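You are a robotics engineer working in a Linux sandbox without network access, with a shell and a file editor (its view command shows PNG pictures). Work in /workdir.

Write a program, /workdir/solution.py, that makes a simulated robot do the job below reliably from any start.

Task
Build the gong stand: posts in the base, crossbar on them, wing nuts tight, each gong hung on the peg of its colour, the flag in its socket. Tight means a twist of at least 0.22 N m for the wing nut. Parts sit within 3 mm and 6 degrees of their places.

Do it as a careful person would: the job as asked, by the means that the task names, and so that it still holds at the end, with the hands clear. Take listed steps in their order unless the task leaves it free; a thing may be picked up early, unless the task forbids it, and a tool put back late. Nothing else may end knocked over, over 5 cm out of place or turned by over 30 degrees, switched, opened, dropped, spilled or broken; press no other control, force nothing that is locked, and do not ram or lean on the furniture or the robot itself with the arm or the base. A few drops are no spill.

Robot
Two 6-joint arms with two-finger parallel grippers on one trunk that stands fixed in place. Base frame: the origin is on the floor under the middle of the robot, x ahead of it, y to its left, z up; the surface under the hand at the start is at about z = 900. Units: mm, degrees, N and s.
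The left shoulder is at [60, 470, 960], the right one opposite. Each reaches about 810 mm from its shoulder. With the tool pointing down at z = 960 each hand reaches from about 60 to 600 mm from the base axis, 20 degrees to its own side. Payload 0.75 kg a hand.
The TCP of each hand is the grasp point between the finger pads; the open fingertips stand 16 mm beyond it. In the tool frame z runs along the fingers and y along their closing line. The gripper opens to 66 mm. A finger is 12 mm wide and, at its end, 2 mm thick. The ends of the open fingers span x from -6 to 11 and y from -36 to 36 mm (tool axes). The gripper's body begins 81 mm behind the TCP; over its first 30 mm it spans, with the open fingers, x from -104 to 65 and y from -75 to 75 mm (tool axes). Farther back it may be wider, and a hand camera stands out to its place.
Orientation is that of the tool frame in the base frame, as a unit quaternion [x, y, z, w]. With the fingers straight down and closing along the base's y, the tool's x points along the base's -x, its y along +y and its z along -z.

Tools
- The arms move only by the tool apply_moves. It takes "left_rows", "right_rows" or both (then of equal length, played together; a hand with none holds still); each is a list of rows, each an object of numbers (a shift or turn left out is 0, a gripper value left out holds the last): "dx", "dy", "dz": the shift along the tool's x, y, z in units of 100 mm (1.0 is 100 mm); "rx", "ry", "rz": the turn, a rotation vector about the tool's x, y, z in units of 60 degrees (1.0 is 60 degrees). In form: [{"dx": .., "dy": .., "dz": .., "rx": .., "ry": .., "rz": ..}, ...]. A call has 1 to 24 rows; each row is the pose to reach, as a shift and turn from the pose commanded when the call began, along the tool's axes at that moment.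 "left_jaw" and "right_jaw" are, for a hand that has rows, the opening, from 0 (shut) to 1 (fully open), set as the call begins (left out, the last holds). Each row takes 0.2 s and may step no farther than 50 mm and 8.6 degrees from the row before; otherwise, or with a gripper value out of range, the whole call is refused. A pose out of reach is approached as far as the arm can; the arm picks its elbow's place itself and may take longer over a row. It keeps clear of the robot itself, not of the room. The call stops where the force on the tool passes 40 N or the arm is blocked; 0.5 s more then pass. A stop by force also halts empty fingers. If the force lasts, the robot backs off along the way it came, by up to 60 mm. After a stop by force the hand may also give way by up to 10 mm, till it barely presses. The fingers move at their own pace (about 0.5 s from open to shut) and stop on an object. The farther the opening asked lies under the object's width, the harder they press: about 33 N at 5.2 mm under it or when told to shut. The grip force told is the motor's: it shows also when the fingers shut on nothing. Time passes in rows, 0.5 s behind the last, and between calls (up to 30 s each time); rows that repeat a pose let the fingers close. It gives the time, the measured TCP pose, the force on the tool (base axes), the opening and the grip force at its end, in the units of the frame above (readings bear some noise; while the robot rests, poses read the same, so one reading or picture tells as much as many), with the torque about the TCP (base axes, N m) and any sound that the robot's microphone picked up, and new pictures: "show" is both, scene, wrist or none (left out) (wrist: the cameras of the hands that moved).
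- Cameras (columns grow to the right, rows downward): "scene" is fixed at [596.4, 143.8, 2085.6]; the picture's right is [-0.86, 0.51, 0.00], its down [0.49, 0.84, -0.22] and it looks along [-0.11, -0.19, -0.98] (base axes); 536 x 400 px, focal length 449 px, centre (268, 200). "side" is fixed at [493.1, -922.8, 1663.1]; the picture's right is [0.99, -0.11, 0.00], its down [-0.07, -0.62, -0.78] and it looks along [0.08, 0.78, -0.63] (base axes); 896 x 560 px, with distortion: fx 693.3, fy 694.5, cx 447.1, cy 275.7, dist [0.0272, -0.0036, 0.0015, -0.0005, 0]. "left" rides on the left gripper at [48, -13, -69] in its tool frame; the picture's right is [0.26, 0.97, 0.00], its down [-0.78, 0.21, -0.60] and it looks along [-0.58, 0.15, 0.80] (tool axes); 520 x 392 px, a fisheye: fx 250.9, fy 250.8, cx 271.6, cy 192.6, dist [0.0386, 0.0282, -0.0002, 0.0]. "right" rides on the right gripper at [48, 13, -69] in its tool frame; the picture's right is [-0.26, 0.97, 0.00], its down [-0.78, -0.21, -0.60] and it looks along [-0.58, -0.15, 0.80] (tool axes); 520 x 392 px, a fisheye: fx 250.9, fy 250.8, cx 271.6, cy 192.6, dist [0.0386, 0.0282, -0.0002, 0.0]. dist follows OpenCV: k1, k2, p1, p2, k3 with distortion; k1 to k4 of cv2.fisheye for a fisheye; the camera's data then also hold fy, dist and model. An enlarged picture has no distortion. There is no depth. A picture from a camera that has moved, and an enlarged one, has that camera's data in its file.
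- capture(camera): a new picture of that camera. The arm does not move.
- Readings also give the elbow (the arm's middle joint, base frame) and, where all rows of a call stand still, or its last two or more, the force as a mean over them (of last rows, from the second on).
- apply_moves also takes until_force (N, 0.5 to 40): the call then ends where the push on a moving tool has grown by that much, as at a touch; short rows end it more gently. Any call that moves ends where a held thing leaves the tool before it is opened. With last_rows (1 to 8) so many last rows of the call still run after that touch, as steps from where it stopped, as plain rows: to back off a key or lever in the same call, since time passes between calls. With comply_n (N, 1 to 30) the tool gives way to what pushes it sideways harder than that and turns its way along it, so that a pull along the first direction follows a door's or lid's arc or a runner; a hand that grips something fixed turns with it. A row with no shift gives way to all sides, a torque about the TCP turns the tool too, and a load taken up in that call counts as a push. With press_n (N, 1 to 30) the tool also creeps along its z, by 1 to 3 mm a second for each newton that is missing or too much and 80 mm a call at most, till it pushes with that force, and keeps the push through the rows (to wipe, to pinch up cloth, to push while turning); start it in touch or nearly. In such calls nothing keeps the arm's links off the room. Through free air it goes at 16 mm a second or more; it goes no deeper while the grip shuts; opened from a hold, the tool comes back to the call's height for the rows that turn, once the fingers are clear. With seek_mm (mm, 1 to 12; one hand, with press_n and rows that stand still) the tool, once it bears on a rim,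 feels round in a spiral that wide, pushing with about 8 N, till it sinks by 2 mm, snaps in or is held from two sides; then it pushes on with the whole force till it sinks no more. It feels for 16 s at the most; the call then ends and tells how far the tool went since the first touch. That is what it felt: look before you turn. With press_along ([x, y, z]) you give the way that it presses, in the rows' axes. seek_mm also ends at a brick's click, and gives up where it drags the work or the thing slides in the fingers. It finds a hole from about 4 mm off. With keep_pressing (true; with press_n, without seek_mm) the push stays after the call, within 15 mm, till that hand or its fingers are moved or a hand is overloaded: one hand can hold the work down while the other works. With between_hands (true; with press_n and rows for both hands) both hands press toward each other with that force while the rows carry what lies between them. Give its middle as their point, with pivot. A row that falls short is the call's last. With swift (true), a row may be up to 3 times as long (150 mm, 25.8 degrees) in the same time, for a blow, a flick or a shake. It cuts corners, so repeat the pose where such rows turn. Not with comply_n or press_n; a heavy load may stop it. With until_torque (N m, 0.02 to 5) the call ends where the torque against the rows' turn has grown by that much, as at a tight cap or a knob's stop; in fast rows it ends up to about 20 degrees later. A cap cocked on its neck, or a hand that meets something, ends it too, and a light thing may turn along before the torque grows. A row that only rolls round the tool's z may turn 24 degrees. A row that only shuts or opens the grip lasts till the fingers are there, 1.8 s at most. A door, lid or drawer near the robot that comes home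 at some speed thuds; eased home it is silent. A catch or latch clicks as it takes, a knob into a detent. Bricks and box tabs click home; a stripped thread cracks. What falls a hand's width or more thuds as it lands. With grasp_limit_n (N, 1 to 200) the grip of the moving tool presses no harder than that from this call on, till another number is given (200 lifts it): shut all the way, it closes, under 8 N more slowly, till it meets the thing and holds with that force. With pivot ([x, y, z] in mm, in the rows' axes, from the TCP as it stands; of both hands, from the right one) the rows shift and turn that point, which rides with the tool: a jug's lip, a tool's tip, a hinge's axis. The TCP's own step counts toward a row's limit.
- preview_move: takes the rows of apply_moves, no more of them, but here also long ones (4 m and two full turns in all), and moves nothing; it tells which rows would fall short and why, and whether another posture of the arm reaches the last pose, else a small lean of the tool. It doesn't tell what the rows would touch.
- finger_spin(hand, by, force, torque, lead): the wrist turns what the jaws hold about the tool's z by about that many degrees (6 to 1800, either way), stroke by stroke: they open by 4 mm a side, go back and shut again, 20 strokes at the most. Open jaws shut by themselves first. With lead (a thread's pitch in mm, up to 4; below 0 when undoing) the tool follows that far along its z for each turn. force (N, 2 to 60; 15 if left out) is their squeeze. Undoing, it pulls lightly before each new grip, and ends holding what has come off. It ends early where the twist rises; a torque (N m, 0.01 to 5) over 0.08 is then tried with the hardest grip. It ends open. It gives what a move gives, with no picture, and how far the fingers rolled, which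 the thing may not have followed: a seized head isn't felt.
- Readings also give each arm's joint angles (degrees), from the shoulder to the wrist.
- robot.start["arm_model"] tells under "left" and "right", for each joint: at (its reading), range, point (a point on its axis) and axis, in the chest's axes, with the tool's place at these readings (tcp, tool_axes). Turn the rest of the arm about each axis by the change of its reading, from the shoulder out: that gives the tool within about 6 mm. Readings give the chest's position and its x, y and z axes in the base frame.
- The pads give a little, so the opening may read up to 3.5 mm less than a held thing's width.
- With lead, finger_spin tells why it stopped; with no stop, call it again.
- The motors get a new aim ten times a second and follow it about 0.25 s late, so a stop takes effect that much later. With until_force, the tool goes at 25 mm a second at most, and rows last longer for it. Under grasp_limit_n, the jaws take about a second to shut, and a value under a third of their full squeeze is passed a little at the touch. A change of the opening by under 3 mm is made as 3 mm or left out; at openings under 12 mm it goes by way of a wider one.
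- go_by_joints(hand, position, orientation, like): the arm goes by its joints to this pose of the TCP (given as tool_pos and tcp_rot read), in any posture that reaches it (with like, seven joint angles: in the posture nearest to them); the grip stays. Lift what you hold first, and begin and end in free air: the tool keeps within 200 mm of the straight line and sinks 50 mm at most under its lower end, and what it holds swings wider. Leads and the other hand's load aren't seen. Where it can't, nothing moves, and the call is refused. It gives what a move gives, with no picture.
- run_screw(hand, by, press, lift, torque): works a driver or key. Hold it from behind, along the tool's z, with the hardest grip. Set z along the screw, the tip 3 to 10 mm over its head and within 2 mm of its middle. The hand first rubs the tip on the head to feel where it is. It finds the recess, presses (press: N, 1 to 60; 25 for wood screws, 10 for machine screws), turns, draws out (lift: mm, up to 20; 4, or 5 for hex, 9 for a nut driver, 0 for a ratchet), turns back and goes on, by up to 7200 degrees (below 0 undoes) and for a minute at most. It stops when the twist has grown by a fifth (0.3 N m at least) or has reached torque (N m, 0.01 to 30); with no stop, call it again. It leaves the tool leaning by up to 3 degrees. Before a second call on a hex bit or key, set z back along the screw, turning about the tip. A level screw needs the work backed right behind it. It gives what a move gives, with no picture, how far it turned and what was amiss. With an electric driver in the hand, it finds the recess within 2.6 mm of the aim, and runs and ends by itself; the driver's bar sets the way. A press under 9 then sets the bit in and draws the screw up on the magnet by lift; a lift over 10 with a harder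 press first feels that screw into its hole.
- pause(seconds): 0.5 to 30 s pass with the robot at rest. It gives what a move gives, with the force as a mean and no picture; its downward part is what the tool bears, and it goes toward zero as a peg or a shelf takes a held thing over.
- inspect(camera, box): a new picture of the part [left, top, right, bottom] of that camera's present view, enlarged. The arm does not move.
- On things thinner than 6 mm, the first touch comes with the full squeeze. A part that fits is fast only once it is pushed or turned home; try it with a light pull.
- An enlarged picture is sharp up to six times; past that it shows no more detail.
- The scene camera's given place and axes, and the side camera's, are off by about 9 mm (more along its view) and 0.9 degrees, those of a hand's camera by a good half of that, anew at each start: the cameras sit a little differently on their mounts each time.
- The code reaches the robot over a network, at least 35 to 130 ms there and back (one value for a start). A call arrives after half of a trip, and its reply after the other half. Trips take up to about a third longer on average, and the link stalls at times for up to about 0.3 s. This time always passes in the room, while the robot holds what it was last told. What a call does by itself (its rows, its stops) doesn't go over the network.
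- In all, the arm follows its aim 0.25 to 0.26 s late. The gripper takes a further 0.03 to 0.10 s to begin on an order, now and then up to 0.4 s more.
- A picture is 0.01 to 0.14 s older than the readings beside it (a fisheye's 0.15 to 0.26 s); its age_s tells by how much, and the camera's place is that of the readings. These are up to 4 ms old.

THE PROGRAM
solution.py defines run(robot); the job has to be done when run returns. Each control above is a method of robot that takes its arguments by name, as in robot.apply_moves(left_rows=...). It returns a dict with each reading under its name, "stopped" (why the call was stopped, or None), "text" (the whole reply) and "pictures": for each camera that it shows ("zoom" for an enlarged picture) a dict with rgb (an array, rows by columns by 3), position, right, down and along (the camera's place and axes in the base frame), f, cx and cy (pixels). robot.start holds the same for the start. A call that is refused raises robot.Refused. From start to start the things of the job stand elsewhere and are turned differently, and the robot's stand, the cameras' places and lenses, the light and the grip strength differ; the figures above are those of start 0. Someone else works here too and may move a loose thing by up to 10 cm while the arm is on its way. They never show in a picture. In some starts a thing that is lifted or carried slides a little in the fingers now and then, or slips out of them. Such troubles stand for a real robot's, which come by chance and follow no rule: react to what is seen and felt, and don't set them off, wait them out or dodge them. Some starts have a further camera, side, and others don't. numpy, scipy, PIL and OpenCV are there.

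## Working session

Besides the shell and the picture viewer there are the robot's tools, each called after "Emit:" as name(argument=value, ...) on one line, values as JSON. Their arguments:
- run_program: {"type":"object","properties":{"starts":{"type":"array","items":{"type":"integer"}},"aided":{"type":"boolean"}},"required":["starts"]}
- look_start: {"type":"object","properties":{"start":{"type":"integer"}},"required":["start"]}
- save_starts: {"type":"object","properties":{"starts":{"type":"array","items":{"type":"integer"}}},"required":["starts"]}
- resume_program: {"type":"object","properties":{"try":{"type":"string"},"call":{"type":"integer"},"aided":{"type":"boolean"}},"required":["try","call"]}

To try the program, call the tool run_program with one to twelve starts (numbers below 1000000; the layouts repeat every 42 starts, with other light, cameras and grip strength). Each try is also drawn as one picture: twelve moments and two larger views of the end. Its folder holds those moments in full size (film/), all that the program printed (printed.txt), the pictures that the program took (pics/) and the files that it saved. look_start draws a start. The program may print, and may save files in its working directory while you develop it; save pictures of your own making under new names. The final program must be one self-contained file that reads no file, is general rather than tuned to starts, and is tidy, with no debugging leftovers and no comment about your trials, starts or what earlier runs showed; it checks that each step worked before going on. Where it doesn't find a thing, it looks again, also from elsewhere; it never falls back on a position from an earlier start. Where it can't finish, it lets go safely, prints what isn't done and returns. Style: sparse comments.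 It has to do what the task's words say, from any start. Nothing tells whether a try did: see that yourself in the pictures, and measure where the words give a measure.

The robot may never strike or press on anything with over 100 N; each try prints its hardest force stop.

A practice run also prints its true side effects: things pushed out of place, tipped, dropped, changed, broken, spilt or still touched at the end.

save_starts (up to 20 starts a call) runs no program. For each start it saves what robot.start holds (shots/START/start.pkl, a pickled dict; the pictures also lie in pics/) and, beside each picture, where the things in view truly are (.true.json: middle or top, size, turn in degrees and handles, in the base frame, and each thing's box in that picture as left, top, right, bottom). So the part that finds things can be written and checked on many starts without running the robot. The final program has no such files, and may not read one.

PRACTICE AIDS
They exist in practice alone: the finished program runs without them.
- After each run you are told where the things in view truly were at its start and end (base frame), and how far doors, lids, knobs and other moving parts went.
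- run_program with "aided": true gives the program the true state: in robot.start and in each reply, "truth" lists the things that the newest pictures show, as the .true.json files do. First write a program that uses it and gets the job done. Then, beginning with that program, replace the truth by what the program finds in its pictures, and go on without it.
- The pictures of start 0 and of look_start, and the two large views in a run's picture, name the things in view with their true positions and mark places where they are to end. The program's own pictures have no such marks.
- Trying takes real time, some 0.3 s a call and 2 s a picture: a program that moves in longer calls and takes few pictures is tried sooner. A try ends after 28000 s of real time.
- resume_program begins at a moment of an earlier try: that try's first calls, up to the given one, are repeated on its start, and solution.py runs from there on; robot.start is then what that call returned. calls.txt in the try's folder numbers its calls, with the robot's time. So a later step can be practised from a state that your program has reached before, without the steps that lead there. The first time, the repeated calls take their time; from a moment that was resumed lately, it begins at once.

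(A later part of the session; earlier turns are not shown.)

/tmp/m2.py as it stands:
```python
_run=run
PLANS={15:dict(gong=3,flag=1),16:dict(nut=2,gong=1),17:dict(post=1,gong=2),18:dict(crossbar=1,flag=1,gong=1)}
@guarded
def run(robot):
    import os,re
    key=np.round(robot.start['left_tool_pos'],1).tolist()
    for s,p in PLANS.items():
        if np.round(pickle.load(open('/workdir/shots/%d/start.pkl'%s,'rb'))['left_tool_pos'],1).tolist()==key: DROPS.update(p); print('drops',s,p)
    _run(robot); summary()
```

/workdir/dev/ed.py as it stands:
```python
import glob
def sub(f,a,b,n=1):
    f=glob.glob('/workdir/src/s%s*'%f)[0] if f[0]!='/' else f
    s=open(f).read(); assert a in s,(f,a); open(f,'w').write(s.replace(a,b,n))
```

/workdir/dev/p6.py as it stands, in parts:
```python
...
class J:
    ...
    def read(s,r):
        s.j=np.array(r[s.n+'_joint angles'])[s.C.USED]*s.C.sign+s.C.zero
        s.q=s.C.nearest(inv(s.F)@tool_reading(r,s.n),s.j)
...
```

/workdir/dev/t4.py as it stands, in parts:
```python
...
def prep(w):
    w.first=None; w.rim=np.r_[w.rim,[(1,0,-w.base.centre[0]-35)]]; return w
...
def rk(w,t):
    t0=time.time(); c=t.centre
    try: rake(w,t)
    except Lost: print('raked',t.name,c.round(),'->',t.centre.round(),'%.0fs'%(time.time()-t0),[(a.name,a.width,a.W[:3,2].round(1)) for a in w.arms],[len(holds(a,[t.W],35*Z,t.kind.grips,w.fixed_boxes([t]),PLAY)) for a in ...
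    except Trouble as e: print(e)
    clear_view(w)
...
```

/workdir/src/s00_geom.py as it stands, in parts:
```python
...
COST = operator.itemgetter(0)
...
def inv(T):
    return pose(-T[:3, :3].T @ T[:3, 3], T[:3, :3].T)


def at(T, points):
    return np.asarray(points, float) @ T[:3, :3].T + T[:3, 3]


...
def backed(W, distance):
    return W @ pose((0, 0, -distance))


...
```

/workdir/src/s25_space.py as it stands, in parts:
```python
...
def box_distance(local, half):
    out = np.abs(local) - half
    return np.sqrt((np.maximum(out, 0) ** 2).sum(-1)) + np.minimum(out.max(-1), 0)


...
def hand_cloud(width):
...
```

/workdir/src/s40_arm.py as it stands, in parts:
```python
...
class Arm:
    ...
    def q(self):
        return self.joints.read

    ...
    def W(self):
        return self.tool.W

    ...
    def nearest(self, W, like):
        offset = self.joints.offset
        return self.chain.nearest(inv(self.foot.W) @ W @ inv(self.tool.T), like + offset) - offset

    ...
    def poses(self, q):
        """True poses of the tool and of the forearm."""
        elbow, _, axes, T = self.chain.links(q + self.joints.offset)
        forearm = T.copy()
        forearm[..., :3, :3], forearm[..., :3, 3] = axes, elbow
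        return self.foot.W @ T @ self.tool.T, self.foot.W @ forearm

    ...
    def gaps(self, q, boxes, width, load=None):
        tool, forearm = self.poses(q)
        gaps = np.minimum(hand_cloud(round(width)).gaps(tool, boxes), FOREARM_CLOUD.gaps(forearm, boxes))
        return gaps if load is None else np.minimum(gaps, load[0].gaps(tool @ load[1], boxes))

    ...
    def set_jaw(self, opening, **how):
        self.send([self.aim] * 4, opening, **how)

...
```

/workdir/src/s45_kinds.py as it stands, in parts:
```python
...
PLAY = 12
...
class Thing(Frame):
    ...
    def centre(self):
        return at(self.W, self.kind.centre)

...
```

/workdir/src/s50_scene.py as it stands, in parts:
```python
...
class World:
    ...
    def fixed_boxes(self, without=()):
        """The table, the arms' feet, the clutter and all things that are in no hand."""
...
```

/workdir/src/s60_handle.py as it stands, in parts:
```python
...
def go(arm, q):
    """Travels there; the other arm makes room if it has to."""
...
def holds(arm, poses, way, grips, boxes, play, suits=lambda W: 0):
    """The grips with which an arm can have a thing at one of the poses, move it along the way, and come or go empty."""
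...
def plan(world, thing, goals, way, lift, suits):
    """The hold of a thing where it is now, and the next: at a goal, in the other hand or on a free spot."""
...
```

```bash
cd /workdir; cat src/s80_job.py; cat dev/h.py dev/m1.py dev/m2.py dev/kinsim.py dev/t4.py
```

```text
# ---------------------------------------------------------------- finding things again

def clear_view(world):
    for arm in world.arms:
        if not arm.held:
            park(arm)


def aim_camera(world, points, distances, cost_of):
    """Turns the camera of the nearest empty hand that can do so on the points; gives its name, or None."""
    for arm in sorted(world.arms, key=lambda arm: norm(points[0] - arm.stand[:3, 3])):
        try:
            if not arm.held:
                go(arm, vantage(arm, points, distances, cost_of))
                return arm.name
        except NoWay:
            continue
    return None


def second_look(world, thing):
    """Whether a hand's camera finds a thing, looking across the way in which its place is least sure."""
    blind = world.beliefs.doubt(thing, world.base, thing.centre)[1]
    flat = thing.W[:3, 1] * (thing in world.gongs.values())
    camera = aim_camera(world, at(thing.W, thing.kind.points[::7]), (170, 300), lambda ways, _: (
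        4 * (ways @ blind) ** 2 + 5 * (ways[:, 2] - .5) ** 2 + 9 * np.maximum(norm(flat) / 2 - np.abs(ways @ flat), 0)))
    return world.sight(thing, [camera or "scene"])


def surveys(world, last):
    """Views of the bench from above, then by the hands' cameras, beginning where a thing was last."""
    yield Survey(world)
    spots = box_points((340, 500), (-380, -130, 130, 380), [world.table])
    if last is not None:
        spots = np.r_[[np.r_[last[:2], world.table]], spots[np.linalg.norm(spots - last, axis=1).argsort()]]
    for spot in spots:
        camera = aim_camera(world, spot + box_points((-40, 0, 40), (-40, 0, 40), [5]), (260, 400),
                            lambda ways, _: -10 * ways[:, 2])
        if camera:
            yield Survey(world, camera)


def locate(world, thing, last=None):
    """Finds a thing on the bench; one that can be gripped is then looked at from close by."""
    before, fixture = thing.W, thing.found and not thing.kind.grips
    for survey in surveys(world, last):
        if survey.find(thing, last) and (not thing.kind.grips or second_look(world, thing)
                                         and (world.lay(thing) or second_look(world, thing))):
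            world.clutter = [b for b in world.clutter if thing.kind.cloud.gaps(thing.W, [b])[0] > 0]
            thing.mounted = False
            return
        thing.put(before, (5, 5, .5, .5, .5, 3))
        thing.found = fixture
    raise Trouble("the %s is nowhere to be seen" % thing.name)


def is_at(world, thing, parent, T):
    """Whether a thing is in its seat or its holder, which may have been moved."""
    carrier, before = world.base if parent.rides_on(world.base) else parent, thing.W
    stood_there = thing.parent is parent
    if not stood_there:
        thing.put(parent.W @ T, (1, 1, 2, 3, 3, 8), parent)
    if thing.kind.rolls:
        thing.loosen((0, 0, 0, 0, 0, 30))
    thing.found = True
    if world.sight(carrier, ["scene"]) and second_look(world, thing):
        return True
    if stood_there:
        locate(world, carrier, carrier.centre)
        if second_look(world, thing):
            return True
        before = thing.W
    thing.put(before, 6 * [1])
    thing.found = False
    return False


def refind(world, thing):
    """Looks for a thing that has gone astray: in its seat and its holder if it was near them, then on the bench."""
    clear_view(world)
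    pinned = world.bar.mounted if thing in world.posts else thing is world.bar and any(nut.mounted for nut in world.nuts)
    for parent, T in (haunt[:2] for haunt in (thing.place, thing.home) if haunt):
        if norm((at(parent.W @ T, thing.kind.centre) - thing.centre)[:2]) < 50 and is_at(world, thing, parent, T):
            thing.mounted = pinned or bool(thing.place) and thing.in_place()
            return
    if pinned:
        thing.put(thing.place.parent.W @ thing.place.T, (1, 1, .5, 1, 1, 1), thing.place.parent)
        thing.found = True
    else:
        locate(world, thing, thing.centre)


def shed(arm):
    """Empties a hand whose hold can't be trusted, low over a free spot if something is still in it."""
    world, thing = arm.world, arm.held
    if arm.width > 2:
        arm.grip = arm.grip._replace(width=arm.width)
        boxes, inside = world.fixed_boxes(), inv(arm.W) @ thing.W
        spots, cramped = free_spots(world, thing, boxes)
        for spot in spots[np.argsort(cramped + np.linalg.norm(spots[:, :3, 3] - arm.W[:3, 3], axis=1) / 30)[:60]]:
            W = pose(spot[:3, 3], frame(unit(spot[:3, 3] - arm.stand[:3, 3]) - 2 * Z, arm.W[:3, 1]))
            W[2, 3] += world.table + 6 - min(at(W @ inside, thing.kind.points)[:, 2].min(), W[2, 3] - 25)
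            found = holds(arm, [W @ inside], 30 * Z, [arm.grip._replace(T=inv(inside))], boxes, PLAY)
            if found:
                go(arm, arm.nearest(shifted(W, 30 * Z), found[0].q))
                arm.line(W, 6)
                break
    thing.found = False
    let_go(arm, 30)


# ---------------------------------------------------------------- the job

Step = collections.namedtuple("Step", "name thing do tightens", defaults=(False,))
TRIES = 9


def fill_holders(world, survey):
    """Believes the posts, the flag and the gongs into their holders, as the pictures show them."""
    holder, things = world.post_holder, (*world.posts, world.flag)
    layouts = [[pose(R=rot(Z, a)) @ pose((x, 0, 5)) for x in (-50, 0, 50)] for a in (0, 180)]
    view = world.picture("scene", at(holder.W, box_points((-90, 90), (-20, 20), (0, 140))))
    fits = [Fit(view, [(thing.kind.shape, holder.W @ T) for thing, T in zip(things, layout)],
                np.diag([2, 2, 2, .5, .5, .5]), holder.centre, world.screens("scene")) for layout in layouts]
    for thing, T in zip(things, layouts[int(fits[1].quality > fits[0].quality)]):
        thing.put(holder.W @ T, (.5, .5, .3, 1.5, 1.5, 3), holder)
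        thing.found, thing.home = True, (holder, T)
    holder = world.gong_holder
    plates = [at(holder.W @ T, box_points((-9, 9), (-2, 2), (15, 55))) for T in GONG_SLOTS]
    for gong, T in zip(map(world.gongs.get, survey.match_colours(plates)), GONG_SLOTS):
        gong.put(holder.W @ T, (.5, .3, .2, 1, .3, .7), holder)
        gong.found, gong.home = True, (holder, T)


def get_ready(world):
    def find(thing):
        if not survey.find(thing):
            locate(world, thing)

    world.clutter = [box((200, 1200), (-900, 900), (world.table, world.table + 160))]
    for arm in world.arms:
        arm.go_by_joints(arm.q - (0, 3, 0, 0, 0, 0))
    clear_view(world)
    survey = Survey(world)
    world.rim = survey.outline()
    for thing in (world.base, world.gong_holder, world.post_holder):
        find(thing)
    fill_holders(world, survey)
    find(world.bar)
    collars = [at(world.bar.W, box_points((x - 4, x + 4), (-18, -11), (10, 13))) for x in PEGS]
    world.pegs = dict(zip(survey.match_colours(collars), PEGS))
    world.clutter = survey.clutter()
    for arm, holder in zip(world.arms, sorted((world.gong_holder, world.post_holder), key=lambda h: -h.centre[1])):
        front, saved = world.base.centre - 40 * X, world.beliefs.saved()
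        middle = (front + holder.centre) / 2
        for _ in range(3):
            world.beliefs.restore(saved)
            for each in world.arms:
                each.take_readings(each.reply)
            if calibrate(arm, [front, middle, front, middle, middle, holder.centre]):
                break
        park(arm)
    for nut in world.nuts:
        find(nut)
    world.first, world.clutter = survey, survey.clutter()
    world.rim = np.r_[survey.outline(), [(1, 0, -world.base.centre[0] - 35)]]


def stages_of(world):
    """The steps of the job; within a stage their order is free."""
    do = functools.partial
    pairs = list(zip(sorted(world.nuts, key=lambda nut: -nut.centre[1]), world.posts))
    return [[Step("a post in the base", post, do(set_post, world, post, x)) for post, x in zip(world.posts, (-SPAN, SPAN))],
            [Step("the crossbar on the posts", world.bar, do(lay_bar, world))],
            [Step("a wing nut on its stud", nut, do(start_nut, world, nut, post)) for nut, post in pairs],
            [Step("a wing nut tight", nut, do(tighten, world, nut, post), True) for nut, post in pairs],
            [Step("the %s on its peg" % gong.name, gong, do(hang_gong, world, colour))
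             for colour, gong in sorted(world.gongs.items(), key=lambda item: item[1].centre[0])],
            [Step("the flag in its socket", world.flag, do(set_flag, world))]]


def undone(world, steps):
    return [step for step in steps
            if not (step.thing.found and step.thing.mounted) or step.tightens and step.thing not in world.tight]


def attempt(world, step, trouble):
    """Puts right what went wrong last, then does the step."""
    for arm in world.arms:
        if arm.held and (arm.held is not step.thing or isinstance(trouble, Slipped) and trouble.arm is arm):
            shed(arm)
    if isinstance(trouble, Lost):
        refind(world, trouble.thing)
    if not step.thing.found:
        refind(world, step.thing)
    if undone(world, [step]) and step.thing.mounted == step.tightens:
        step.do()


def look_over(world):
    """Checks that what was hung and stuck on the stand is still there."""
    for half in (-1, 1):
        things = [thing for thing in (*world.gongs.values(), world.flag)
                  if (half * at(inv(world.bar.W), thing.W[:3, 3])[0] > -half * 5)]
        points = np.vstack([at(thing.W, thing.kind.points[::15]) for thing in things])
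        front = unit(.4 * Z - world.bar.W[:3, 1])
        camera = aim_camera(world, points, (200, 330), lambda ways, _: -10 * ways @ front)
        for thing in things:
            thing.loosen((1, 1, 1, 2, 2, 3), thing.W @ pose(thing.place.tips[0]))
        for thing, seen in zip(things, world.look(camera or "scene", [world.bar] + things)[1:]):
            thing.found = bool(seen) and thing.in_place()


def build(world, stages):
    failures, trouble, checks = collections.defaultdict(list), None, 0
    while True:
        steps = next(filter(None, (undone(world, stage) for stage in stages)), None)
        if steps:
            step = min(steps, key=lambda step: len(failures[step]) // 3)
            if len(failures[step]) >= TRIES:
                raise failures[step][-1]
            try:
                trouble = attempt(world, step, trouble)
            except (Trouble, ValueError, IndexError) as why:
                world.report(why)
                trouble = why
                failures[step].append(why)
        elif checks < 2:
            look_over(world)
            checks += 1 if any(undone(world, stage) for stage in stages) else 2
        else:
            return


def withdraw(world):
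    for arm, _ in itertools.product(world.arms, range(2)):
        try:
            if arm.held:
                shed(arm)
            park(arm)
        except Trouble as trouble:
            print("The %s hand can't withdraw yet: %s." % (arm.name, trouble))


def run(robot):
    world, stages = World(robot), None
    try:
        get_ready(world)
        stages = stages_of(world)
        build(world, stages)
    except (Trouble, ValueError, IndexError) as trouble:
        print("Gave up: %s." % trouble)
    withdraw(world)
    left = [step.name for stage in stages or stages_of(world) for step in undone(world, stage)]
    print("Not done: %s." % ", ".join(left) if left else "The gong stand is built.")
# ---- dev harness
import resource, pickle, io, time, sys, glob, traceback
np.set_printoptions(precision=2,suppress=True,linewidth=200)
T0=time.time(); LOGF=[]
def log(*a):
    LOGF.append('[%d %.0f/%.0f] '%(NCALL[0],SIMT[0],time.time()-T0)+' '.join(str(np.round(x,2)) if isinstance(x,(np.ndarray,float)) else str(x) for x in a))
    open('log.txt','a').write(LOGF[-1]+'\n')
NCALL=[0]; SIMT=[0]; TRUTH={}
class Counting:
    def __init__(s,r): s.r=r; s.start=r.start; s.Refused=r.Refused
    def __getattr__(s,n):
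        def f(**k):
            r=getattr(s.r,n)(**k); NCALL[0]+=1
            if r.get('stopped'): log('STOP',n,r['stopped'])
            if 'sound' in r or 'ound' in r.get('text',''): log('SOUND',r.get('sound'),[l for l in r['text'].split('\n') if 'ound' in l])
            if 't' in r: SIMT[0]=r['t']
            if r.get('truth'): TRUTH['last']=r['truth']
            return r
        return f
NPIC=[0]
def _note(self,view,camera,thing,placed,others,fit):
    NPIC[0]+=1; name=getattr(thing,'name','fingers').replace(' ','_')
    im=view.rgb[:,:,::-1].copy()
    for d,col in((np.zeros(6),(0,0,255)),(fit.d,(0,255,0))):
        for p in fit.outline(view,d).uv[::1 if col[1] else 2]: cv2.circle(im,tuple(int(x*16) for x in p),10,col,-1,cv2.LINE_AA,4)
    ids={id(t.kind.shape):i for i,t in enumerate(self.things)}; ids.update({id(FINGERS[1]):'f1',id(FINGERS[-1]):'f-1',id(HAND_SHAPE):'h',id(FOREARM_SHAPE):'a',id(OWN_HAND_SHAPE):'o'})
    pickle.dump(dict(call=NCALL[0],camera=camera,name=name,T=view.T,focal=view.focal,centre=view.centre,dist=view.dist,placed=[(ids[id(a)],b) for a,b in placed],others=[(ids[id(a)],b) for a,b in others],cov=fit.root@fit.root.T,pivot=fit.pivot,d=fit.d,q=fit.quality,sup=fit.support,sum=int(view.rgb.sum())),open('fits.pkl','ab'))
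    cv2.putText(im,'%.2f'%fit.quality,(4,30),0,.5,(0,255,255),1)
    cv2.imwrite('f%04d_%s_%s.jpg'%(NCALL[0],camera,name),im,[1,75])
    log('  fit',camera,name,'q %.2f sup %d'%(fit.quality,fit.support),fit.d.round(1),'sd',np.sqrt(np.diag(fit.root@fit.root.T)).round(1))
World.note=_note
class _P(pickle.Pickler):
    def persistent_id(s,o):
        if isinstance(o,Counting): return ('robot',)
        if isinstance(o,Kind): return ('kind',s.kinds[id(o)])
        if isinstance(o,type) and globals().get(o.__name__) is o and o.__module__==World.__module__: return ('cls',o.__name__)
    def reducer_override(s,o):
        if type(o).__module__==World.__module__ and not isinstance(o,(type,tuple)) and hasattr(o,'__dict__') and not callable(o):
            return object.__new__,(type(o),),o.__dict__
        if isinstance(o,(Grip,Hold,Place,Step)): return type(o),tuple(o)
        return NotImplemented
def checkpoint(w,tag,extra=None):
    f=open('ck_%s.pkl'%tag,'wb'); p=_P(f); p.kinds={id(t.kind):i for i,t in enumerate(w.things)}
    for v in w.whole.values(): v.maps={}
    p.dump((w,NCALL[0],extra)); f.close(); log('CHECKPOINT',tag,'call',NCALL[0],'rss',resource.getrusage(0).ru_maxrss//1000)
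def restore(robot,path):
    class Rb: start=pickle.load(open('/workdir/shots/0/start.pkl','rb'))
    kinds=[t.kind for t in World(Rb).things]
    class U(pickle.Unpickler):
        def persistent_load(s,i): return robot if i[0]=='robot' else kinds[i[1]] if i[0]=='kind' else globals()[i[1]]
    w,NCALL[0],extra=U(open(path,'rb')).load(); return w,extra
GONG_SLOT=dict(white=(0,-38),yellow=(58,38),orange=(-58,38),red=(-58,-38),green=(0,38),blue=(58,-38))
def from_truth(w,T):
    g=lambda n:[t for t in T if t['name']==n]
    def put(th,t,z=900,sg=(2,2,.1,.05,.05,1.5)):
        R=rot(Z,t['yaw']); c=np.array(t['centre'])-R@th.kind.centre; c[2]=z
        th.put(pose(c,R),sg); th.found=True
    b=dict(g('gong stand base')[0]); b['yaw']=b['yaw']%180-180; put(w.base,b); put(w.bar,g('crossbar')[0])
    ps=g('square post'); fl=g('wind flag')[0]; ps.sort(key=lambda t:-norm(np.subtract(t['centre'],fl['centre'])))
    put(w.post_holder,ps[1])
    t=g('white gong')[0]; put(w.gong_holder,dict(yaw=t['yaw'],centre=t['centre']+rot(Z,t['yaw'])@(0,38,0)))
    for p,x in zip(w.posts,(-50,0)): p.put(w.post_holder.W@pose((x,0,5)),(.5,.5,.2,.7,.7,1.5),w.post_holder); p.found=True
    w.flag.put(w.post_holder.W@pose((50,0,4.7)),(.4,.4,.3,2,2,4),w.post_holder); w.flag.found=True
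    for c,th in w.gongs.items(): th.put(w.gong_holder.W@pose((*GONG_SLOT[c],5)),(.5,.3,.2,1,.3,.7),w.gong_holder); th.found=True
    for n,t in zip(w.nuts,g('wing nut')):
        W=pose((*t['centre'][:2],908.5),rot(Z,t['yaw'])@rot(X,90))@pose((0,0,-11.5)); n.put(W,(2,.1,2,1,3,6)); n.found=True
    w.front=w.bar.centre[0]-30
def guarded(f):
    def run(robot):
        try: f(Counting(robot))
        except Exception: log(traceback.format_exc()); print(traceback.format_exc()[-900:])
        print('calls',NCALL[0],'real %.0f'%(time.time()-T0))
    return run
def snap(w,tag,points,cam='side',margin=30):
    p=w.robot.start['pictures'].get(cam) if 'pictures' in w.robot.start else None
    v=w.whole[cam]; uv=v.pixels(np.reshape(points,(-1,3))); c=uv.mean(0); h=np.ptp(uv,axis=0).max()/2+margin*v.scale(np.reshape(points,(-1,3))[0])
    b=np.clip([c[0]-h*1.6,c[1]-h,c[0]+h*1.6,c[1]+h],0,[v.width,v.height]*2)
    r=w.robot.inspect(camera=cam,box=b.tolist()); cv2.imwrite('s%04d_%s.jpg'%(NCALL[0],tag),r['pictures']['zoom']['rgb'][:,:,::-1])
def tr(name):
    return [(t['centre'],t['yaw']) for t in TRUTH.get('last',[]) if name in t['name']]
_send=Arm.send
def _send2(self,aims,jaw=None,**how):
    r=_send(self,aims,jaw,**how)
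    open('moves.txt','a').write(' '.join(map(str,[NCALL[0],self.side,*self.aim.round(3),*self.q.round(3),*self.wrench,*self.way.round(2),*self.bias.round(3),self.width]))+'\n')
    return r
Arm.send=_send2

def _report(self,t):
    tb=traceback.extract_tb(t.__traceback__); log('TROUBLE',type(t).__name__,t,'<'.join(f.name for f in tb[:0:-1] if f.name!='g'), '' if isinstance(t,Trouble) else 'BUG '+''.join(traceback.format_tb(t.__traceback__)[-3:]))
World.report=_report
def _wrap(name,owner=None):
    f=getattr(owner,name) if owner else globals()[name]
    def g(*a,**k):
        t=time.time(); r=f(*a,**k)
        if name=='plan': log('plan %.1fs'%(time.time()-t),a[1].name,*[(h.arm.name,round(float(h.cost),1),h.grip.T[:3,2].round(1),h.grip.T[:3,3].round()) for h in r or ()])
        elif owner is Seat: log('seat',name,a[1:] if name=='hover' else '',a[0].misses().ravel().round(1),a[0].arm.wrench[:3],'doubt %.1f'%max(a[0].doubts(),key=COST)[0])
        elif name=='pull_tight': log(name,*r,a[0].width,a[0].wrench)
        elif name=='close_on': log('closed',a[0].name,a[1].name,a[0].width,a[2].width)
        else: log(name,'%.1fs'%(time.time()-t),*[getattr(x,'name','') for x in a],r,*[x.centre.round() for x in a if isinstance(x,Thing)])
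        return r
    setattr(owner,name,g) if owner else globals().__setitem__(name,g)
for _n in ('plan','close_on','pass_to','put_down','shed','pull_tight','refind','draw_near','locate','calibrate','second_look','is_at','look_over'): _wrap(_n)
for _n in ('hover','touched','release','watch','probe'): _wrap(_n,Seat)

_tv=top_view
def top_view(w,c):
    v=_tv(w,c); cv2.imwrite('top%04d.jpg'%NCALL[0],v.rgb[:,:,::-1]); pickle.dump(dict(rgb=v.rgb,f=v.focal[0],position=v.T[:3,3],cx=v.centre[0]+.5,cy=v.centre[1]+.5,right=X,down=-Y,along=-Z),open('top%04d.pkl'%NCALL[0],'wb')); return v

_attempt=attempt; STAGES=[]; NATT=[0]; CKTAG=['']
def attempt(w,step,trouble):
    k=[s for st in STAGES for s in st].index(step) if STAGES else -1
    if trouble is None and w.robot: checkpoint(w,CKTAG[0]+str(k),ORDER)
    log('STEP',k,step.name); return _attempt(w,step,trouble)
_stages=stages_of; ORDER=[]
def stages_of(w):
    st=_stages(w)
    if not ORDER: ORDER[:]=[w.things.index(s.thing) for s in st[2]]
    elif ORDER!=[w.things.index(s.thing) for s in st[2]]:
        n=[w.things[i] for i in ORDER]; P=functools.partial
        st[2]=[s._replace(thing=a,do=P(start_nut,w,a,p)) for s,a,p in zip(st[2],n,w.posts)]; st[3]=[s._replace(thing=a,do=P(tighten,w,a,p)) for s,a,p in zip(st[3],n,w.posts)]
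    STAGES[:]=st
    log(*[(th.name,th.centre[:2].round().tolist()) for th in w.things],w.pegs); return st
DROPS={}; DR=np.random.default_rng(); _send3=Arm.send; DROPAT=[None]
def _send4(self,aims,jaw=None,**how):
    key=self.held and self.held.name.split()[-1]
    if key and DROPS.get(key,0)>0 and jaw is None and not self.world.other(self).held and len(aims)>4 and DR.random()<.3:
        DROPS[key]-=1; n=DR.integers(1,len(aims)); _send3(self,aims[:n],**how); log('FORCED DROP',self.held.name,self.held.centre.round())
        held,self.held=self.held,None; _send3(self,[self.aim]*3,self.width+5); _send3(self,[self.aim]*3,0); self.held=held; aims=[self.aim]
    return _send3(self,aims,jaw,**how)
Arm.send=_send4
_find=Survey.find
def _find2(s,thing,last=None):
    t=time.time(); r=_find(s,thing,last); log('find',s.camera,thing.name,r,thing.centre.round(),thing.W[2,:3].round(1),'%.0fs'%(time.time()-t)); return r
Survey.find=_find2
def summary(): print('troubles',[l.split('TROUBLE ')[1][:60] for l in LOGF if 'TROUBLE' in l],'sim',SIMT[0])
_run=run
@guarded
def run(robot):
    _run(robot); summary()
_run=run
PLANS={}
@guarded
def run(robot):
    import os,re
    key=np.round(robot.start['left_tool_pos'],1).tolist()
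    for s,p in PLANS.items():
        if np.round(pickle.load(open('/workdir/shots/%d/start.pkl'%s,'rb'))['left_tool_pos'],1).tolist()==key: DROPS.update(p); print('drops',s,p)
    _run(robot); summary()
# kinematic stand-in for the robot: tests planning and routing only
exec(open('/workdir/dev/off.py').read())
import numpy as np
EXPECT={}; STROKES=collections.Counter(); ROWS=[0]; NR=np.random.default_rng(1)
def _send(self,aims,jaw=None,**how):
    ROWS[0]+=len(aims)+2.5
    if jaw is not None: self.width=max(jaw,EXPECT.pop('w',0)) if jaw==0 else jaw
    self.aim=aims[-1]; self.joints.read=self.aim+(NR.normal(size=6)*.05 if jaw is None else 0); self.joints.nudge(0); self.wrench=np.zeros(6)
Arm.send=_send
Arm.lag=lambda s,q,w:np.zeros(6)
Arm.go_by_joints=lambda s,q:s.send([q])
_obs=World.observe; World.note=lambda *a:None
World.look=lambda s,c,things,*a,**k:[True]*len(things)
World.picture=lambda *a,**k:None
World.observe=lambda *a,**k:True
_co=close_on
def close_on(arm,thing,grip): EXPECT['w']=grip.width-.7; _co(arm,thing,grip)
_to=take_over
def take_over(arm,thing):
    _to(arm,thing); P=arm.W@pose((4.5,0,10)); d=NR.normal(size=6)*(.6,0,.6,.5,1.2,.5)
    thing.T=inv(arm.W)@P@twist(d,0*Z)@inv(P)@thing.W
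def turn_fork(arm,fork,span):
    arm.play(arm.path_through([fork(a) for a in np.linspace(0,span,30)[1:]]),touching=True)
    STROKES[arm.name]+=1
    if STROKES[arm.name]%3==0:
        n=min(arm.world.nuts,key=lambda n:norm(n.centre-arm.W[:3,3])); n.T[2,3]=126.5; return span-40,True
    return span,False
pull_tight=lambda arm,c:(10,.5)
_rel=Seat.release
def release(s,*a):
    s.thing.T=inv(s.arm.W)@shifted(s.goal(),-Z*3.2*('gong' in s.thing.name)); _rel(s,*a)
Seat.probe=lambda s:None
Seat.doubts=lambda s:[(0,X)]
Seat.release=release
def world_of(s):
    class Rb: start=start(s)
    w=World(Rb); T=truth(s); w.robot=None
    from_truth(w,T); w.pegs=dict(zip(COLOURS,PEGS))
    for t in w.things: t.fade(0); t.loosen(6*[.01])
    v=w.whole['scene']
    for t in 2*[w.base,w.bar,w.gong_holder,w.post_holder]:
        t.loosen((.5,.5,.1,.1,.1,.5)); _obs(w,v,'scene',t,least=.35)
    v.T=w.cameras['scene'].W
    World.picture=lambda *a,**k:v
    global top_view
    def tv(world,camera):
        (x0,x1),(y0,y1)=AREA; x,y=np.meshgrid(np.arange(x0,x1),np.arange(y1,y0,-1)); uv=v.pixels(np.dstack([x,y,np.full(x.shape,900.)])); eye=v.T[:3,3]
        return View(dict(rgb=np.clip(v.sample(uv),1,255)*v.inside(uv,0)[...,None],f=eye[2]-900,position=eye,cx=eye[0]-x0+.5,cy=y1-eye[1]+.5,right=X,down=-Y,along=-Z))
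    top_view=tv; sv=Survey(w); w.rim=sv.outline()
    own=[t for t in w.things]
    w.clutter=[b for b in sv.clutter() if b[0][0,3]>w.base.centre[0]+30 and min(t.kind.cloud.gaps(t.W,[b])[0] for t in own)>8]
    World.picture=lambda *a,**k:None
    clear_view(w)
    return w
LINES=[]
def log(*a): LINES.append(' '.join(str(np.round(x,2)) if isinstance(x,(np.ndarray,float)) else str(x) for x in a))
def job(w,tag,k0=0):
    b0=w.base.W.copy(); out=[]; t0=time.time(); ROWS[0]=0; STROKES.clear()
    global TRIES; TRIES=3; ORDER.clear(); LINES.clear(); failed=False
    try: build(w,stages_of(w))
    except Exception as e: failed=True; checkpoint(w,'%s_fail'%tag); LINES.append('TROUBLE '+repr(e))
    for l in LINES:
        if l.startswith('STEP'): out.append(l.split()[1])
        for key,c in (('pass_to','h'),('put_down','r'),('draw_near','d')):
            if l.startswith(key): out[-1]+=c
        if l.startswith('TROUBLE'): out[-1]+='['+l[16:230 if 'BUG' in l else 70]+']'
    if failed: out.append('FAIL')
    print(tag,' '.join(o for o in out if not o.isdigit()),'| cpu %.0f move %.0f base %.0f %.0f'%(time.time()-t0,ROWS[0]*.2,norm((w.base.W-b0)[:3,3]),angle(w.base.W[:3,0],b0[:3,0])),flush=True)
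if __name__=='__main__':
    for s in sys.argv[1:]:
        job(ck(s,'0') if '_' in s else world_of(int(s)),s)
exec(open('/workdir/dev/kinsim.py').read().split("if __name__")[0])
log=lambda *a:print(*[np.round(x,2) if isinstance(x,(np.ndarray,float)) else x for x in a])
def prep(w):
    w.first=None; w.rim=np.r_[w.rim,[(1,0,-w.base.centre[0]-35)]]; return w
_line=Arm.line
def rk(w,t):
    t0=time.time(); c=t.centre
    try: rake(w,t)
    except Lost: print('raked',t.name,c.round(),'->',t.centre.round(),'%.0fs'%(time.time()-t0),[(a.name,a.width,a.W[:3,2].round(1)) for a in w.arms],[len(holds(a,[t.W],35*Z,t.kind.grips,w.fixed_boxes([t]),PLAY)) for a in w.arms])
    except Trouble as e: print(e)
    clear_view(w)
if __name__=='__main__':
    w=prep(ck('029_start8','3')); rk(w,max(w.nuts,key=lambda n:n.centre[0]-1000*n.mounted))
    w=prep(ck('029_start9','0')); p=w.posts[0]; p.put(flat_pose(631,-65,900,155)@pose(R=rot(Z,90))@p.kind.rests[0],6*[1]); w.clutter=[b for b in w.clutter if p.kind.cloud.gaps(p.W,[b])[0]>0]; rk(w,p); rk(w,p)
    rk(w,w.nuts[0])
    for d in ((0,0,8),(-15,20,8),(-45,0,0)):
        w=prep(ck('029_start19','11')); g=w.gongs['green']; g.put(flat_pose(*(w.base.W[:3,3]+d+(25,-60,0)),70)@g.kind.rests[0],6*[1]); g.found=True
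        print([len(holds(a,[g.W],35*Z,g.kind.grips,w.fixed_boxes([g]),PLAY)) for a in w.arms]); rk(w,g)
```

```bash
cd /workdir; cat dev/off.py dev/u.py dev/t5.py; ls runs | tail -30; ls runs/029_start8 | grep -v '^f[0-9]' | head -40
```

```text
import sys; sys.path.insert(0,'/workdir/dev'); exec(open('/workdir/dev/lib.py').read())
import os; os.makedirs('/tmp/off',exist_ok=True); os.chdir('/tmp/off')
exec(open('/workdir/dev/h.py').read())
def ck(run,tag): return restore(None,glob.glob('/workdir/runs/%s*/ck_%s.pkl'%(run,tag))[0])[0]
def log(*a): print(*[np.round(x,2) if isinstance(x,(np.ndarray,float)) else x for x in a])
import numpy as np, pickle, json, glob, cv2
from scipy.spatial.transform import Rotation as Rot
np.set_printoptions(precision=2,suppress=True,linewidth=200)
def start(s): return pickle.load(open(f'/workdir/shots/{s}/start.pkl','rb'))
def truth(s):
    T={}
    for f in sorted(glob.glob(f'/workdir/shots/{s}/pics/*.true.json')):
        for t in json.load(open(f))['things']: T[(t['name'],tuple(t['centre']))]=t
    return list(T.values())
def loadpic(f):
    p=json.load(open(f.replace('.png','.json')))
    for k in('position','right','down','along'): p[k]=np.array(p[k])
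    p['rgb']=cv2.imread(f)[:,:,::-1].copy(); return p
def show(name,im): cv2.imwrite('/workdir/pics/'+name,np.ascontiguousarray(im[:,:,::-1]) if im.ndim==3 else im)
def grid(ims,cols):
    h=max(m.shape[0] for m in ims); w=max(m.shape[1] for m in ims)
    W=np.zeros((h*((len(ims)+cols-1)//cols),w*cols,3),np.uint8)
    for i,m in enumerate(ims): W[i//cols*h:i//cols*h+m.shape[0],i%cols*w:i%cols*w+m.shape[1]]=m
    return W
exec(open('/workdir/dev/t4.py').read().split("\nif __name__")[0])
import inspect
src=open('/workdir/src/s60_handle.py').read(); src=src[src.index('def rake('):src.index('def bring(')]
src=src.replace("        if not on_top:\n","        print(arm.name,width,len(shifts),len(order),end=' ')\n        if not on_top:\n").replace("        for mix in","        print(len(order),end=' ')\n        for mix in").replace("boxes, width) > .5]\n","boxes, width) > .5]; print(len(order),end=' ')\n").replace("        options +=","        print(); options +=")
exec(src)
w=prep(ck('029_start8','3')); n=max(w.nuts,key=lambda n:n.centre[0]-1000*n.mounted); print(n.centre,pushes(w,n,w.fixed_boxes([n])[1:])[0].round().tolist()); rk(w,n)
w=prep(ck('029_start9','0')); p=w.posts[0]; p.put(flat_pose(631,-65,900,155)@pose(R=rot(Z,90))@p.kind.rests[0],6*[1]); w.clutter=[b for b in w.clutter if p.kind.cloud.gaps(p.W,[b])[0]>0]; rk(w,p)
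rk(w,max(w.nuts,key=lambda n:n.centre[0]))
025_start0
025_start1
025_start4
026_start0
027_start0
027_start1
027_start10
027_start11
027_start2
027_start3
027_start4
027_start5
027_start6
027_start7
028_start0
028_start1
028_start13
028_start14
028_start2
028_start3
028_start5
028_start6
029_start12
029_start15
029_start16
029_start17
029_start18
029_start19
029_start8
029_start9
calls.txt
ck_0.pkl
ck_1.pkl
ck_2.pkl
ck_3.pkl
ck_4.pkl
film
film.png
fits.pkl
log.txt
moves.txt
pics
printed.txt
solution.py
top0018.jpg
top0018.pkl
```

```bash
cd /workdir/dev; python3 - <<'E'
import cv2,numpy as np
ims=[]
for s in (8,9,12):
    import glob
    f=sorted(glob.glob('/workdir/runs/029_start%d/top*.jpg'%s))[0]
    im=cv2.imread(f); ims.append(im[700:1200,200:670])
f=sorted(glob.glob('/workdir/runs/027_start7/top*.jpg'))[0]; ims.append(cv2.imread(f)[700:1200,200:670])
cv2.imwrite('/workdir/pics/m.png',np.hstack(ims))
E
grep -n "TROUBLE\|STEP\|plan" /workdir/runs/029_start8/log.txt | head -30
```

```text
108:[67 178/218] STEP 0 a post in the base
109:[67 178/223] plan 5.4s post ('right', 4.4, array([ 0. ,  0.9, -0.5]), array([  0., -10.,  66.])) ('right', 3.7, array([ 0. ,  0.9, -0.5]), array([  0., -10.,  66.]))
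114:[79 213/244] plan 1.8s post ('right', 0.0, array([ 0. ,  0.9, -0.5]), array([ -0., -10.,  65.])) ('right', 3.3, array([ 0. ,  0.9, -0.5]), array([ -0., -10.,  65.]))
155:[113 265/307] STEP 1 a post in the base
156:[113 265/308] plan 1.3s post ('right', 3.7, array([-0.7,  0. , -0.7]), array([10.,  0., 68.])) ('right', 2.9, array([-0.7,  0. , -0.7]), array([10.,  0., 68.]))
161:[125 297/334] plan 1.1s post ('right', 0.0, array([-0.7,  0. , -0.7]), array([ 9.,  0., 68.])) ('right', 2.7, array([-0.7,  0. , -0.7]), array([ 9.,  0., 68.]))
197:[159 335/381] STEP 2 the crossbar on the posts
198:[159 335/381] plan 0.1s crossbar ('right', 8.8, array([-0.3,  0. , -0.9]), array([17.,  0., 18.])) ('right', 10.2, array([-0.3,  0. , -0.9]), array([17.,  0., 18.]))
203:[176 377/412] plan 0.0s crossbar ('right', 0.0, array([-0.4,  0. , -0.9]), array([17., -0., 18.])) ('right', 6.2, array([-0.4,  0. , -0.9]), array([17., -0., 18.]))
260:[225 421/480] STEP 3 a wing nut on its stud
261:[225 421/488] plan 8.9s wing nut ('right', 7.3, array([ 0., -1., -0.]), array([ 0., 10., 14.])) ('right', 6.6, array([ 0., -1., -0.]), array([ 0., 10., 14.]))
266:[236 448/518] plan 11.1s wing nut ('right', 0.0, array([-0., -1.,  0.]), array([ 0.,  9., 14.])) ('right', 7.4, array([-0., -1.,  0.]), array([ 0.,  9., 14.]))
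299:[263 493/571] STEP 4 a wing nut on its stud
300:[263 493/577] TROUBLE Trouble no grip brings the wing nut to its place plan<bring<fetch<start_nut<attempt<attempt 
301:[263 493/577] STEP 4 a wing nut on its stud
302:[263 493/584] TROUBLE Trouble no grip brings the wing nut to its place plan<bring<fetch<start_nut<attempt<attempt 
303:[263 493/584] STEP 4 a wing nut on its stud
304:[263 493/591] TROUBLE Trouble no grip brings the wing nut to its place plan<bring<fetch<start_nut<attempt<attempt 
305:[263 493/591] STEP 4 a wing nut on its stud
306:[263 493/597] TROUBLE Trouble no grip brings the wing nut to its place plan<bring<fetch<start_nut<attempt<attempt 
307:[263 493/597] STEP 4 a wing nut on its stud
308:[263 493/604] TROUBLE Trouble no grip brings the wing nut to its place plan<bring<fetch<start_nut<attempt<attempt 
309:[263 493/604] STEP 4 a wing nut on its stud
310:[263 493/610] TROUBLE Trouble no grip brings the wing nut to its place plan<bring<fetch<start_nut<attempt<attempt 
311:[263 493/610] STEP 4 a wing nut on its stud
312:[263 493/617] TROUBLE Trouble no grip brings the wing nut to its place plan<bring<fetch<start_nut<attempt<attempt 
313:[263 493/617] STEP 4 a wing nut on its stud
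314:[263 493/624] TROUBLE Trouble no grip brings the wing nut to its place plan<bring<fetch<start_nut<attempt<attempt 
315:[263 493/624] STEP 4 a wing nut on its stud
316:[263 493/630] TROUBLE Trouble no grip brings the wing nut to its place plan<bring<fetch<start_nut<attempt<attempt 
```

View /workdir/pics/m.png

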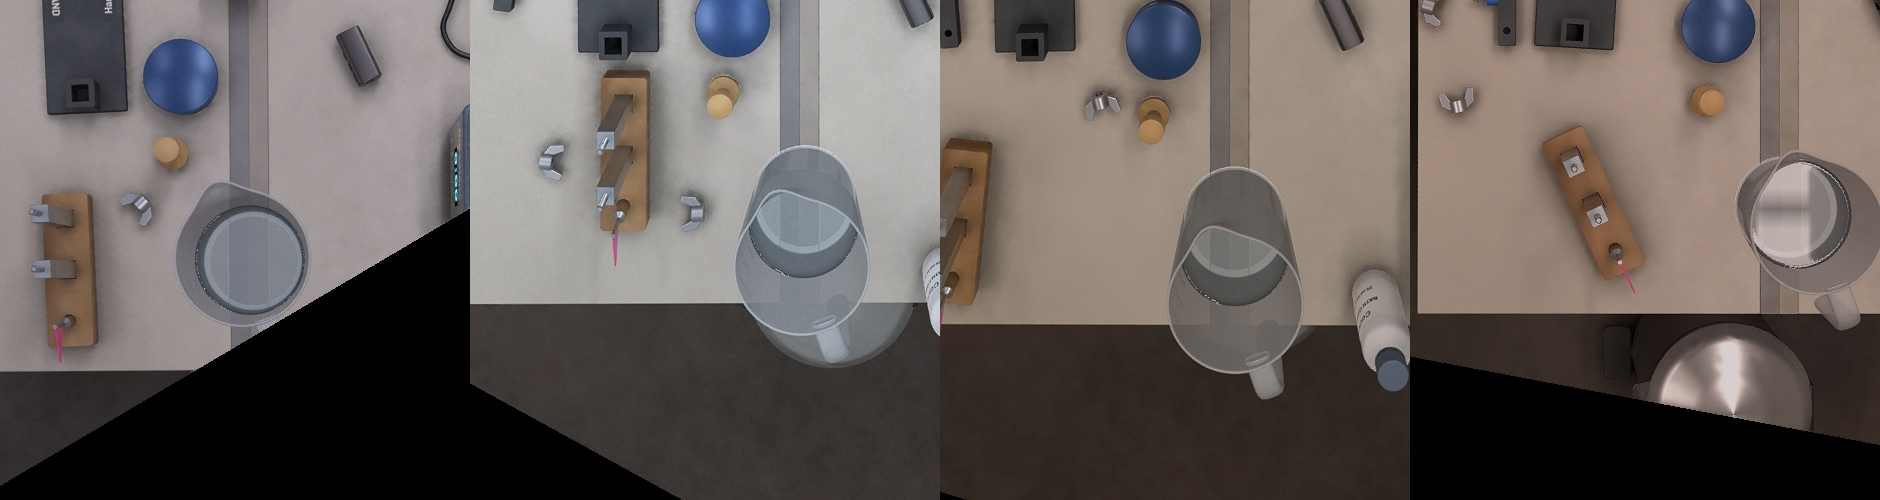

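```bash
cd /workdir/dev; export OMP_NUM_THREADS=1 OPENBLAS_NUM_THREADS=1; cat > /tmp/e.py <<'E'
from ed import sub
sub('60','Hold = collections.namedtuple("Hold", "cost arm grip q W")','Hold = collections.namedtuple("Hold", "cost arm grip q W play", defaults=(PLAY,))')
sub('60',"""                            poses[choice[k] // 2])""","""                            poses[choice[k] // 2], play)""")
sub('60',"""        starts = sorted((h for arm in world.arms for h in holds(arm, [thing.W], lift, kind.grips, boxes, PLAY)), key=COST)
""","""        starts = sorted((h for arm in world.arms for h in holds(arm, [thing.W], lift, kind.grips, boxes, play)), key=COST)
""")
sub('60',"def plan(world, thing, goals, way, lift, suits):","def plan(world, thing, goals, way, lift, suits, play):")
sub('60',"""        holds_ = plan(world, thing, goals, way, lift, suits)
""","""        holds_ = plan(world, thing, goals, way, lift, suits, PLAY) or plan(world, thing, goals, way, lift, suits, PLAY / 2)
""")
sub('60',"""    arm.set_jaw(grip.width + PLAY)
    go(arm, arm.nearest(backed(thing.W @ grip.T, 40), hold.q))""","""    arm.set_jaw(grip.width + hold.play)
    go(arm, arm.nearest(backed(thing.W @ grip.T, 40), hold.q))""")
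sub('60',"""    arm.set_jaw(0)
    if not -grip.yields < arm.width - grip.width < 2.5:
        arm.set_jaw(grip.width + PLAY)
""","""    opening = arm.width
    arm.set_jaw(0)
    if not -grip.yields < arm.width - grip.width < 2.5:
        arm.set_jaw(opening)
""")
sub('60',"""        order = np.argsort(cost)[:min(4000, np.isfinite(cost).sum())]
        if not on_top:
            gap = hand_cloud(width).gaps(W[order], thing.boxes)
            order = order[(gap > 2) & (gap < 7)]
            order = order[arm.gaps(q[order, 1], thing.boxes, width) > 2]
        for mix in ((1, 0, 0), (0, 0, 1), (.5, 0, .5), (0, 1, 0)):
            order = order[arm.gaps(mix @ q[order], boxes, width) > .5]
        options += [(cost[i], arm, width, q[i, 0], inv(thing.W) @ W[i], shifts[k[i]], on_top) for i in order[:1]]
""","""        for order in np.array_split(np.argsort(cost)[:np.isfinite(cost).sum()], 12):
            if not on_top:
                gap = hand_cloud(width).gaps(W[order], thing.boxes)
                order = order[(gap > 2) & (gap < 7)]
                order = order[arm.gaps(q[order, 1], thing.boxes, width) > 2]
            for mix in ((1, 0, 0), (0, 0, 1), (.5, 0, .5), (0, 1, 0)):
                order = order[arm.gaps(mix @ q[order], boxes, width) > .5]
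            if len(order):
                i = order[0]
                options.append((cost[i], arm, width, q[i, 0], inv(thing.W) @ W[i], shifts[k[i]], on_top))
                break
""")
E
PYTHONPATH=. python3 /tmp/e.py; cat > t6.py <<'E'
exec(open('/workdir/dev/t4.py').read().split("\nif __name__")[0])
w=prep(ck('029_start8','3')); n=max(w.nuts,key=lambda n:n.centre[0]-1000*n.mounted)
for play in (12,6): print(play,[len(holds(a,[n.W],35*Z,n.kind.grips,w.fixed_boxes([n]),play)) for a in w.arms])
for T,h in w.clutter:
    if box_distance(at(inv(T),n.centre),h)<150: print((T[:3,3]-h).round(),(T[:3,3]+h).round())
print(n.centre, n.W)
rk(w,n)
w=prep(ck('029_start9','0')); rk(w,max(w.nuts,key=lambda n:n.centre[0]))
E
time python3 t6.py
```

```text
12 [0, 0]
6 [0, 2]
[ 485. -148.  900.] [ 556. -140.  925.]
[ 480. -188.  900.] [ 590. -148.  925.]
[ 566. -268.  900.] [ 591. -180.  925.]
[ 487. -196.  900.] [ 556. -188.  925.]
[ 493. -204.  900.] [ 553. -196.  925.]
[ 503. -212.  900.] [ 546. -204.  925.]
[ 512. -213.  900.] [ 514. -212.  925.]
[ 515. -214.  900.] [ 526. -212.  925.]
[ 495. -228.  900.] [ 523. -223.  925.]
[ 491. -260.  900.] [ 530. -228.  925.]
[ 505. -265.  900.] [ 526. -260.  925.]
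[ 545. -276.  900.] [ 591. -268.  925.]
[ 607. -276.  900.] [ 608. -275.  925.]
[ 540. -284.  900.] [ 558. -276.  925.]
[ 568. -284.  900.] [ 611. -277.  925.]
[ 536. -292.  900.] [ 537. -291.  925.]
[ 540. -292.  900.] [ 623. -285.  925.]
[ 530. -300.  900.] [ 631. -293.  925.]
[ 525. -308.  900.] [ 637. -301.  925.]
[ 520. -316.  900.] [ 642. -309.  925.]
[ 515. -332.  900.] [ 650. -317.  925.]
[ 515. -335.  900.] [ 521. -332.  925.]
[ 531. -348.  900.] [ 651. -333.  925.]
[ 513. -348.  900.] [ 523. -341.  925.]
[ 513. -364.  900.] [ 651. -349.  925.]
[ 516. -372.  900.] [ 649. -365.  925.]
[ 519. -380.  900.] [ 644. -373.  925.]
[ 523. -388.  900.] [ 643. -381.  925.]
[ 528. -396.  900.] [ 634. -389.  925.]
[ 535. -404.  900.] [ 618. -397.  925.]
[ 546. -412.  900.] [ 608. -404.  925.]
[ 558. -420.  900.] [ 595. -412.  925.]
[ 492. -148.  900.] [ 556. -140.  962.]
[ 480. -172.  900.] [ 484. -154.  962.]
[ 485. -172.  900.] [ 590. -148.  962.]
[ 480. -188.  900.] [ 590. -172.  962.]
[ 568. -268.  900.] [ 591. -180.  962.]
[ 488. -196.  900.] [ 556. -188.  962.]
[ 493. -204.  900.] [ 553. -196.  962.]
[ 503. -212.  900.] [ 546. -204.  962.]
[ 512. -213.  900.] [ 514. -212.  962.]
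[ 515. -214.  900.] [ 526. -212.  962.]
[ 504. -228.  900.] [ 519. -226.  962.]
[ 495. -260.  900.] [ 530. -228.  962.]
[ 507. -265.  900.] [ 526. -260.  962.]
[ 550. -276.  900.] [ 563. -271.  962.]
[ 564. -276.  900.] [ 591. -268.  962.]
[ 543. -284.  900.] [ 558. -276.  962.]
[ 569. -284.  900.] [ 611. -277.  962.]
[ 543. -292.  900.] [ 620. -285.  962.]
[ 534. -300.  900.] [ 631. -293.  962.]
[ 529. -308.  900.] [ 637. -301.  962.]
[ 524. -316.  900.] [ 642. -309.  962.]
[ 519. -332.  900.] [ 650. -317.  962.]
[ 519. -334.  900.] [ 521. -332.  962.]
[ 533. -348.  900.] [ 651. -333.  962.]
[ 517. -348.  900.] [ 523. -342.  962.]
[ 517. -364.  900.] [ 651. -349.  962.]
[ 520. -380.  900.] [ 649. -365.  962.]
[ 526. -388.  900.] [ 643. -381.  962.]
[ 532. -396.  900.] [ 634. -389.  962.]
[ 540. -404.  900.] [ 618. -397.  962.]
[ 549. -412.  900.] [ 608. -404.  962.]
[ 564. -420.  900.] [ 595. -412.  962.]
[ 568. -284.  900.] [ 618. -271. 1010.]
[ 548. -284.  900.] [ 561. -281. 1010.]
[ 539. -292.  900.] [ 630. -285. 1010.]
[ 533. -300.  900.] [ 638. -293. 1010.]
[ 528. -308.  900.] [ 645. -301. 1010.]
[ 524. -340.  900.] [ 657. -309. 1010.]
[ 519. -380.  900.] [ 657. -341. 1010.]
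[ 525. -388.  900.] [ 649. -381. 1010.]
[ 530. -396.  900.] [ 644. -389. 1010.]
[ 537. -404.  900.] [ 632. -397. 1010.]
[ 544. -412.  900.] [ 618. -405. 1010.]
[ 557. -420.  900.] [ 606. -412. 1010.]
[ 585. -268.  900.] [ 594. -267. 1070.]
[ 565. -276.  900.] [ 605. -268. 1070.]
[ 544. -292.  900.] [ 634. -277. 1070.]
[ 537. -300.  900.] [ 642. -293. 1070.]
[ 532. -308.  900.] [ 648. -301. 1070.]
[ 527. -316.  900.] [ 652. -309. 1070.]
[ 524. -340.  900.] [ 660. -317. 1070.]
[ 521. -372.  900.] [ 660. -341. 1070.]
[ 524. -380.  900.] [ 656. -373. 1070.]
[ 528. -388.  900.] [ 652. -381. 1070.]
[ 533. -396.  900.] [ 648. -389. 1070.]
[ 540. -404.  900.] [ 639. -397. 1070.]
[ 547. -412.  900.] [ 623. -405. 1070.]
[ 559. -420.  900.] [ 612. -413. 1070.]
[ 479.8  -295.85  908.52] [[   0.69   -0.     -0.72  487.96]
 [  -0.72    0.01   -0.69 -288.1 ]
 [   0.01    1.      0.01  908.46]
 [   0.      0.      0.      1.  ]]
raked wing nut [ 480. -296.  909.] -> [ 465. -270.  909.] 10s [('left', 66.0, array([ 0.4, -0.7, -0.7])), ('right', 14, array([ 0.5, -0.1, -0.9]))] [0, 6]
no hand gets at the wing nut
real	0m22.321s
user	0m20.051s
sys	0m1.349s
```

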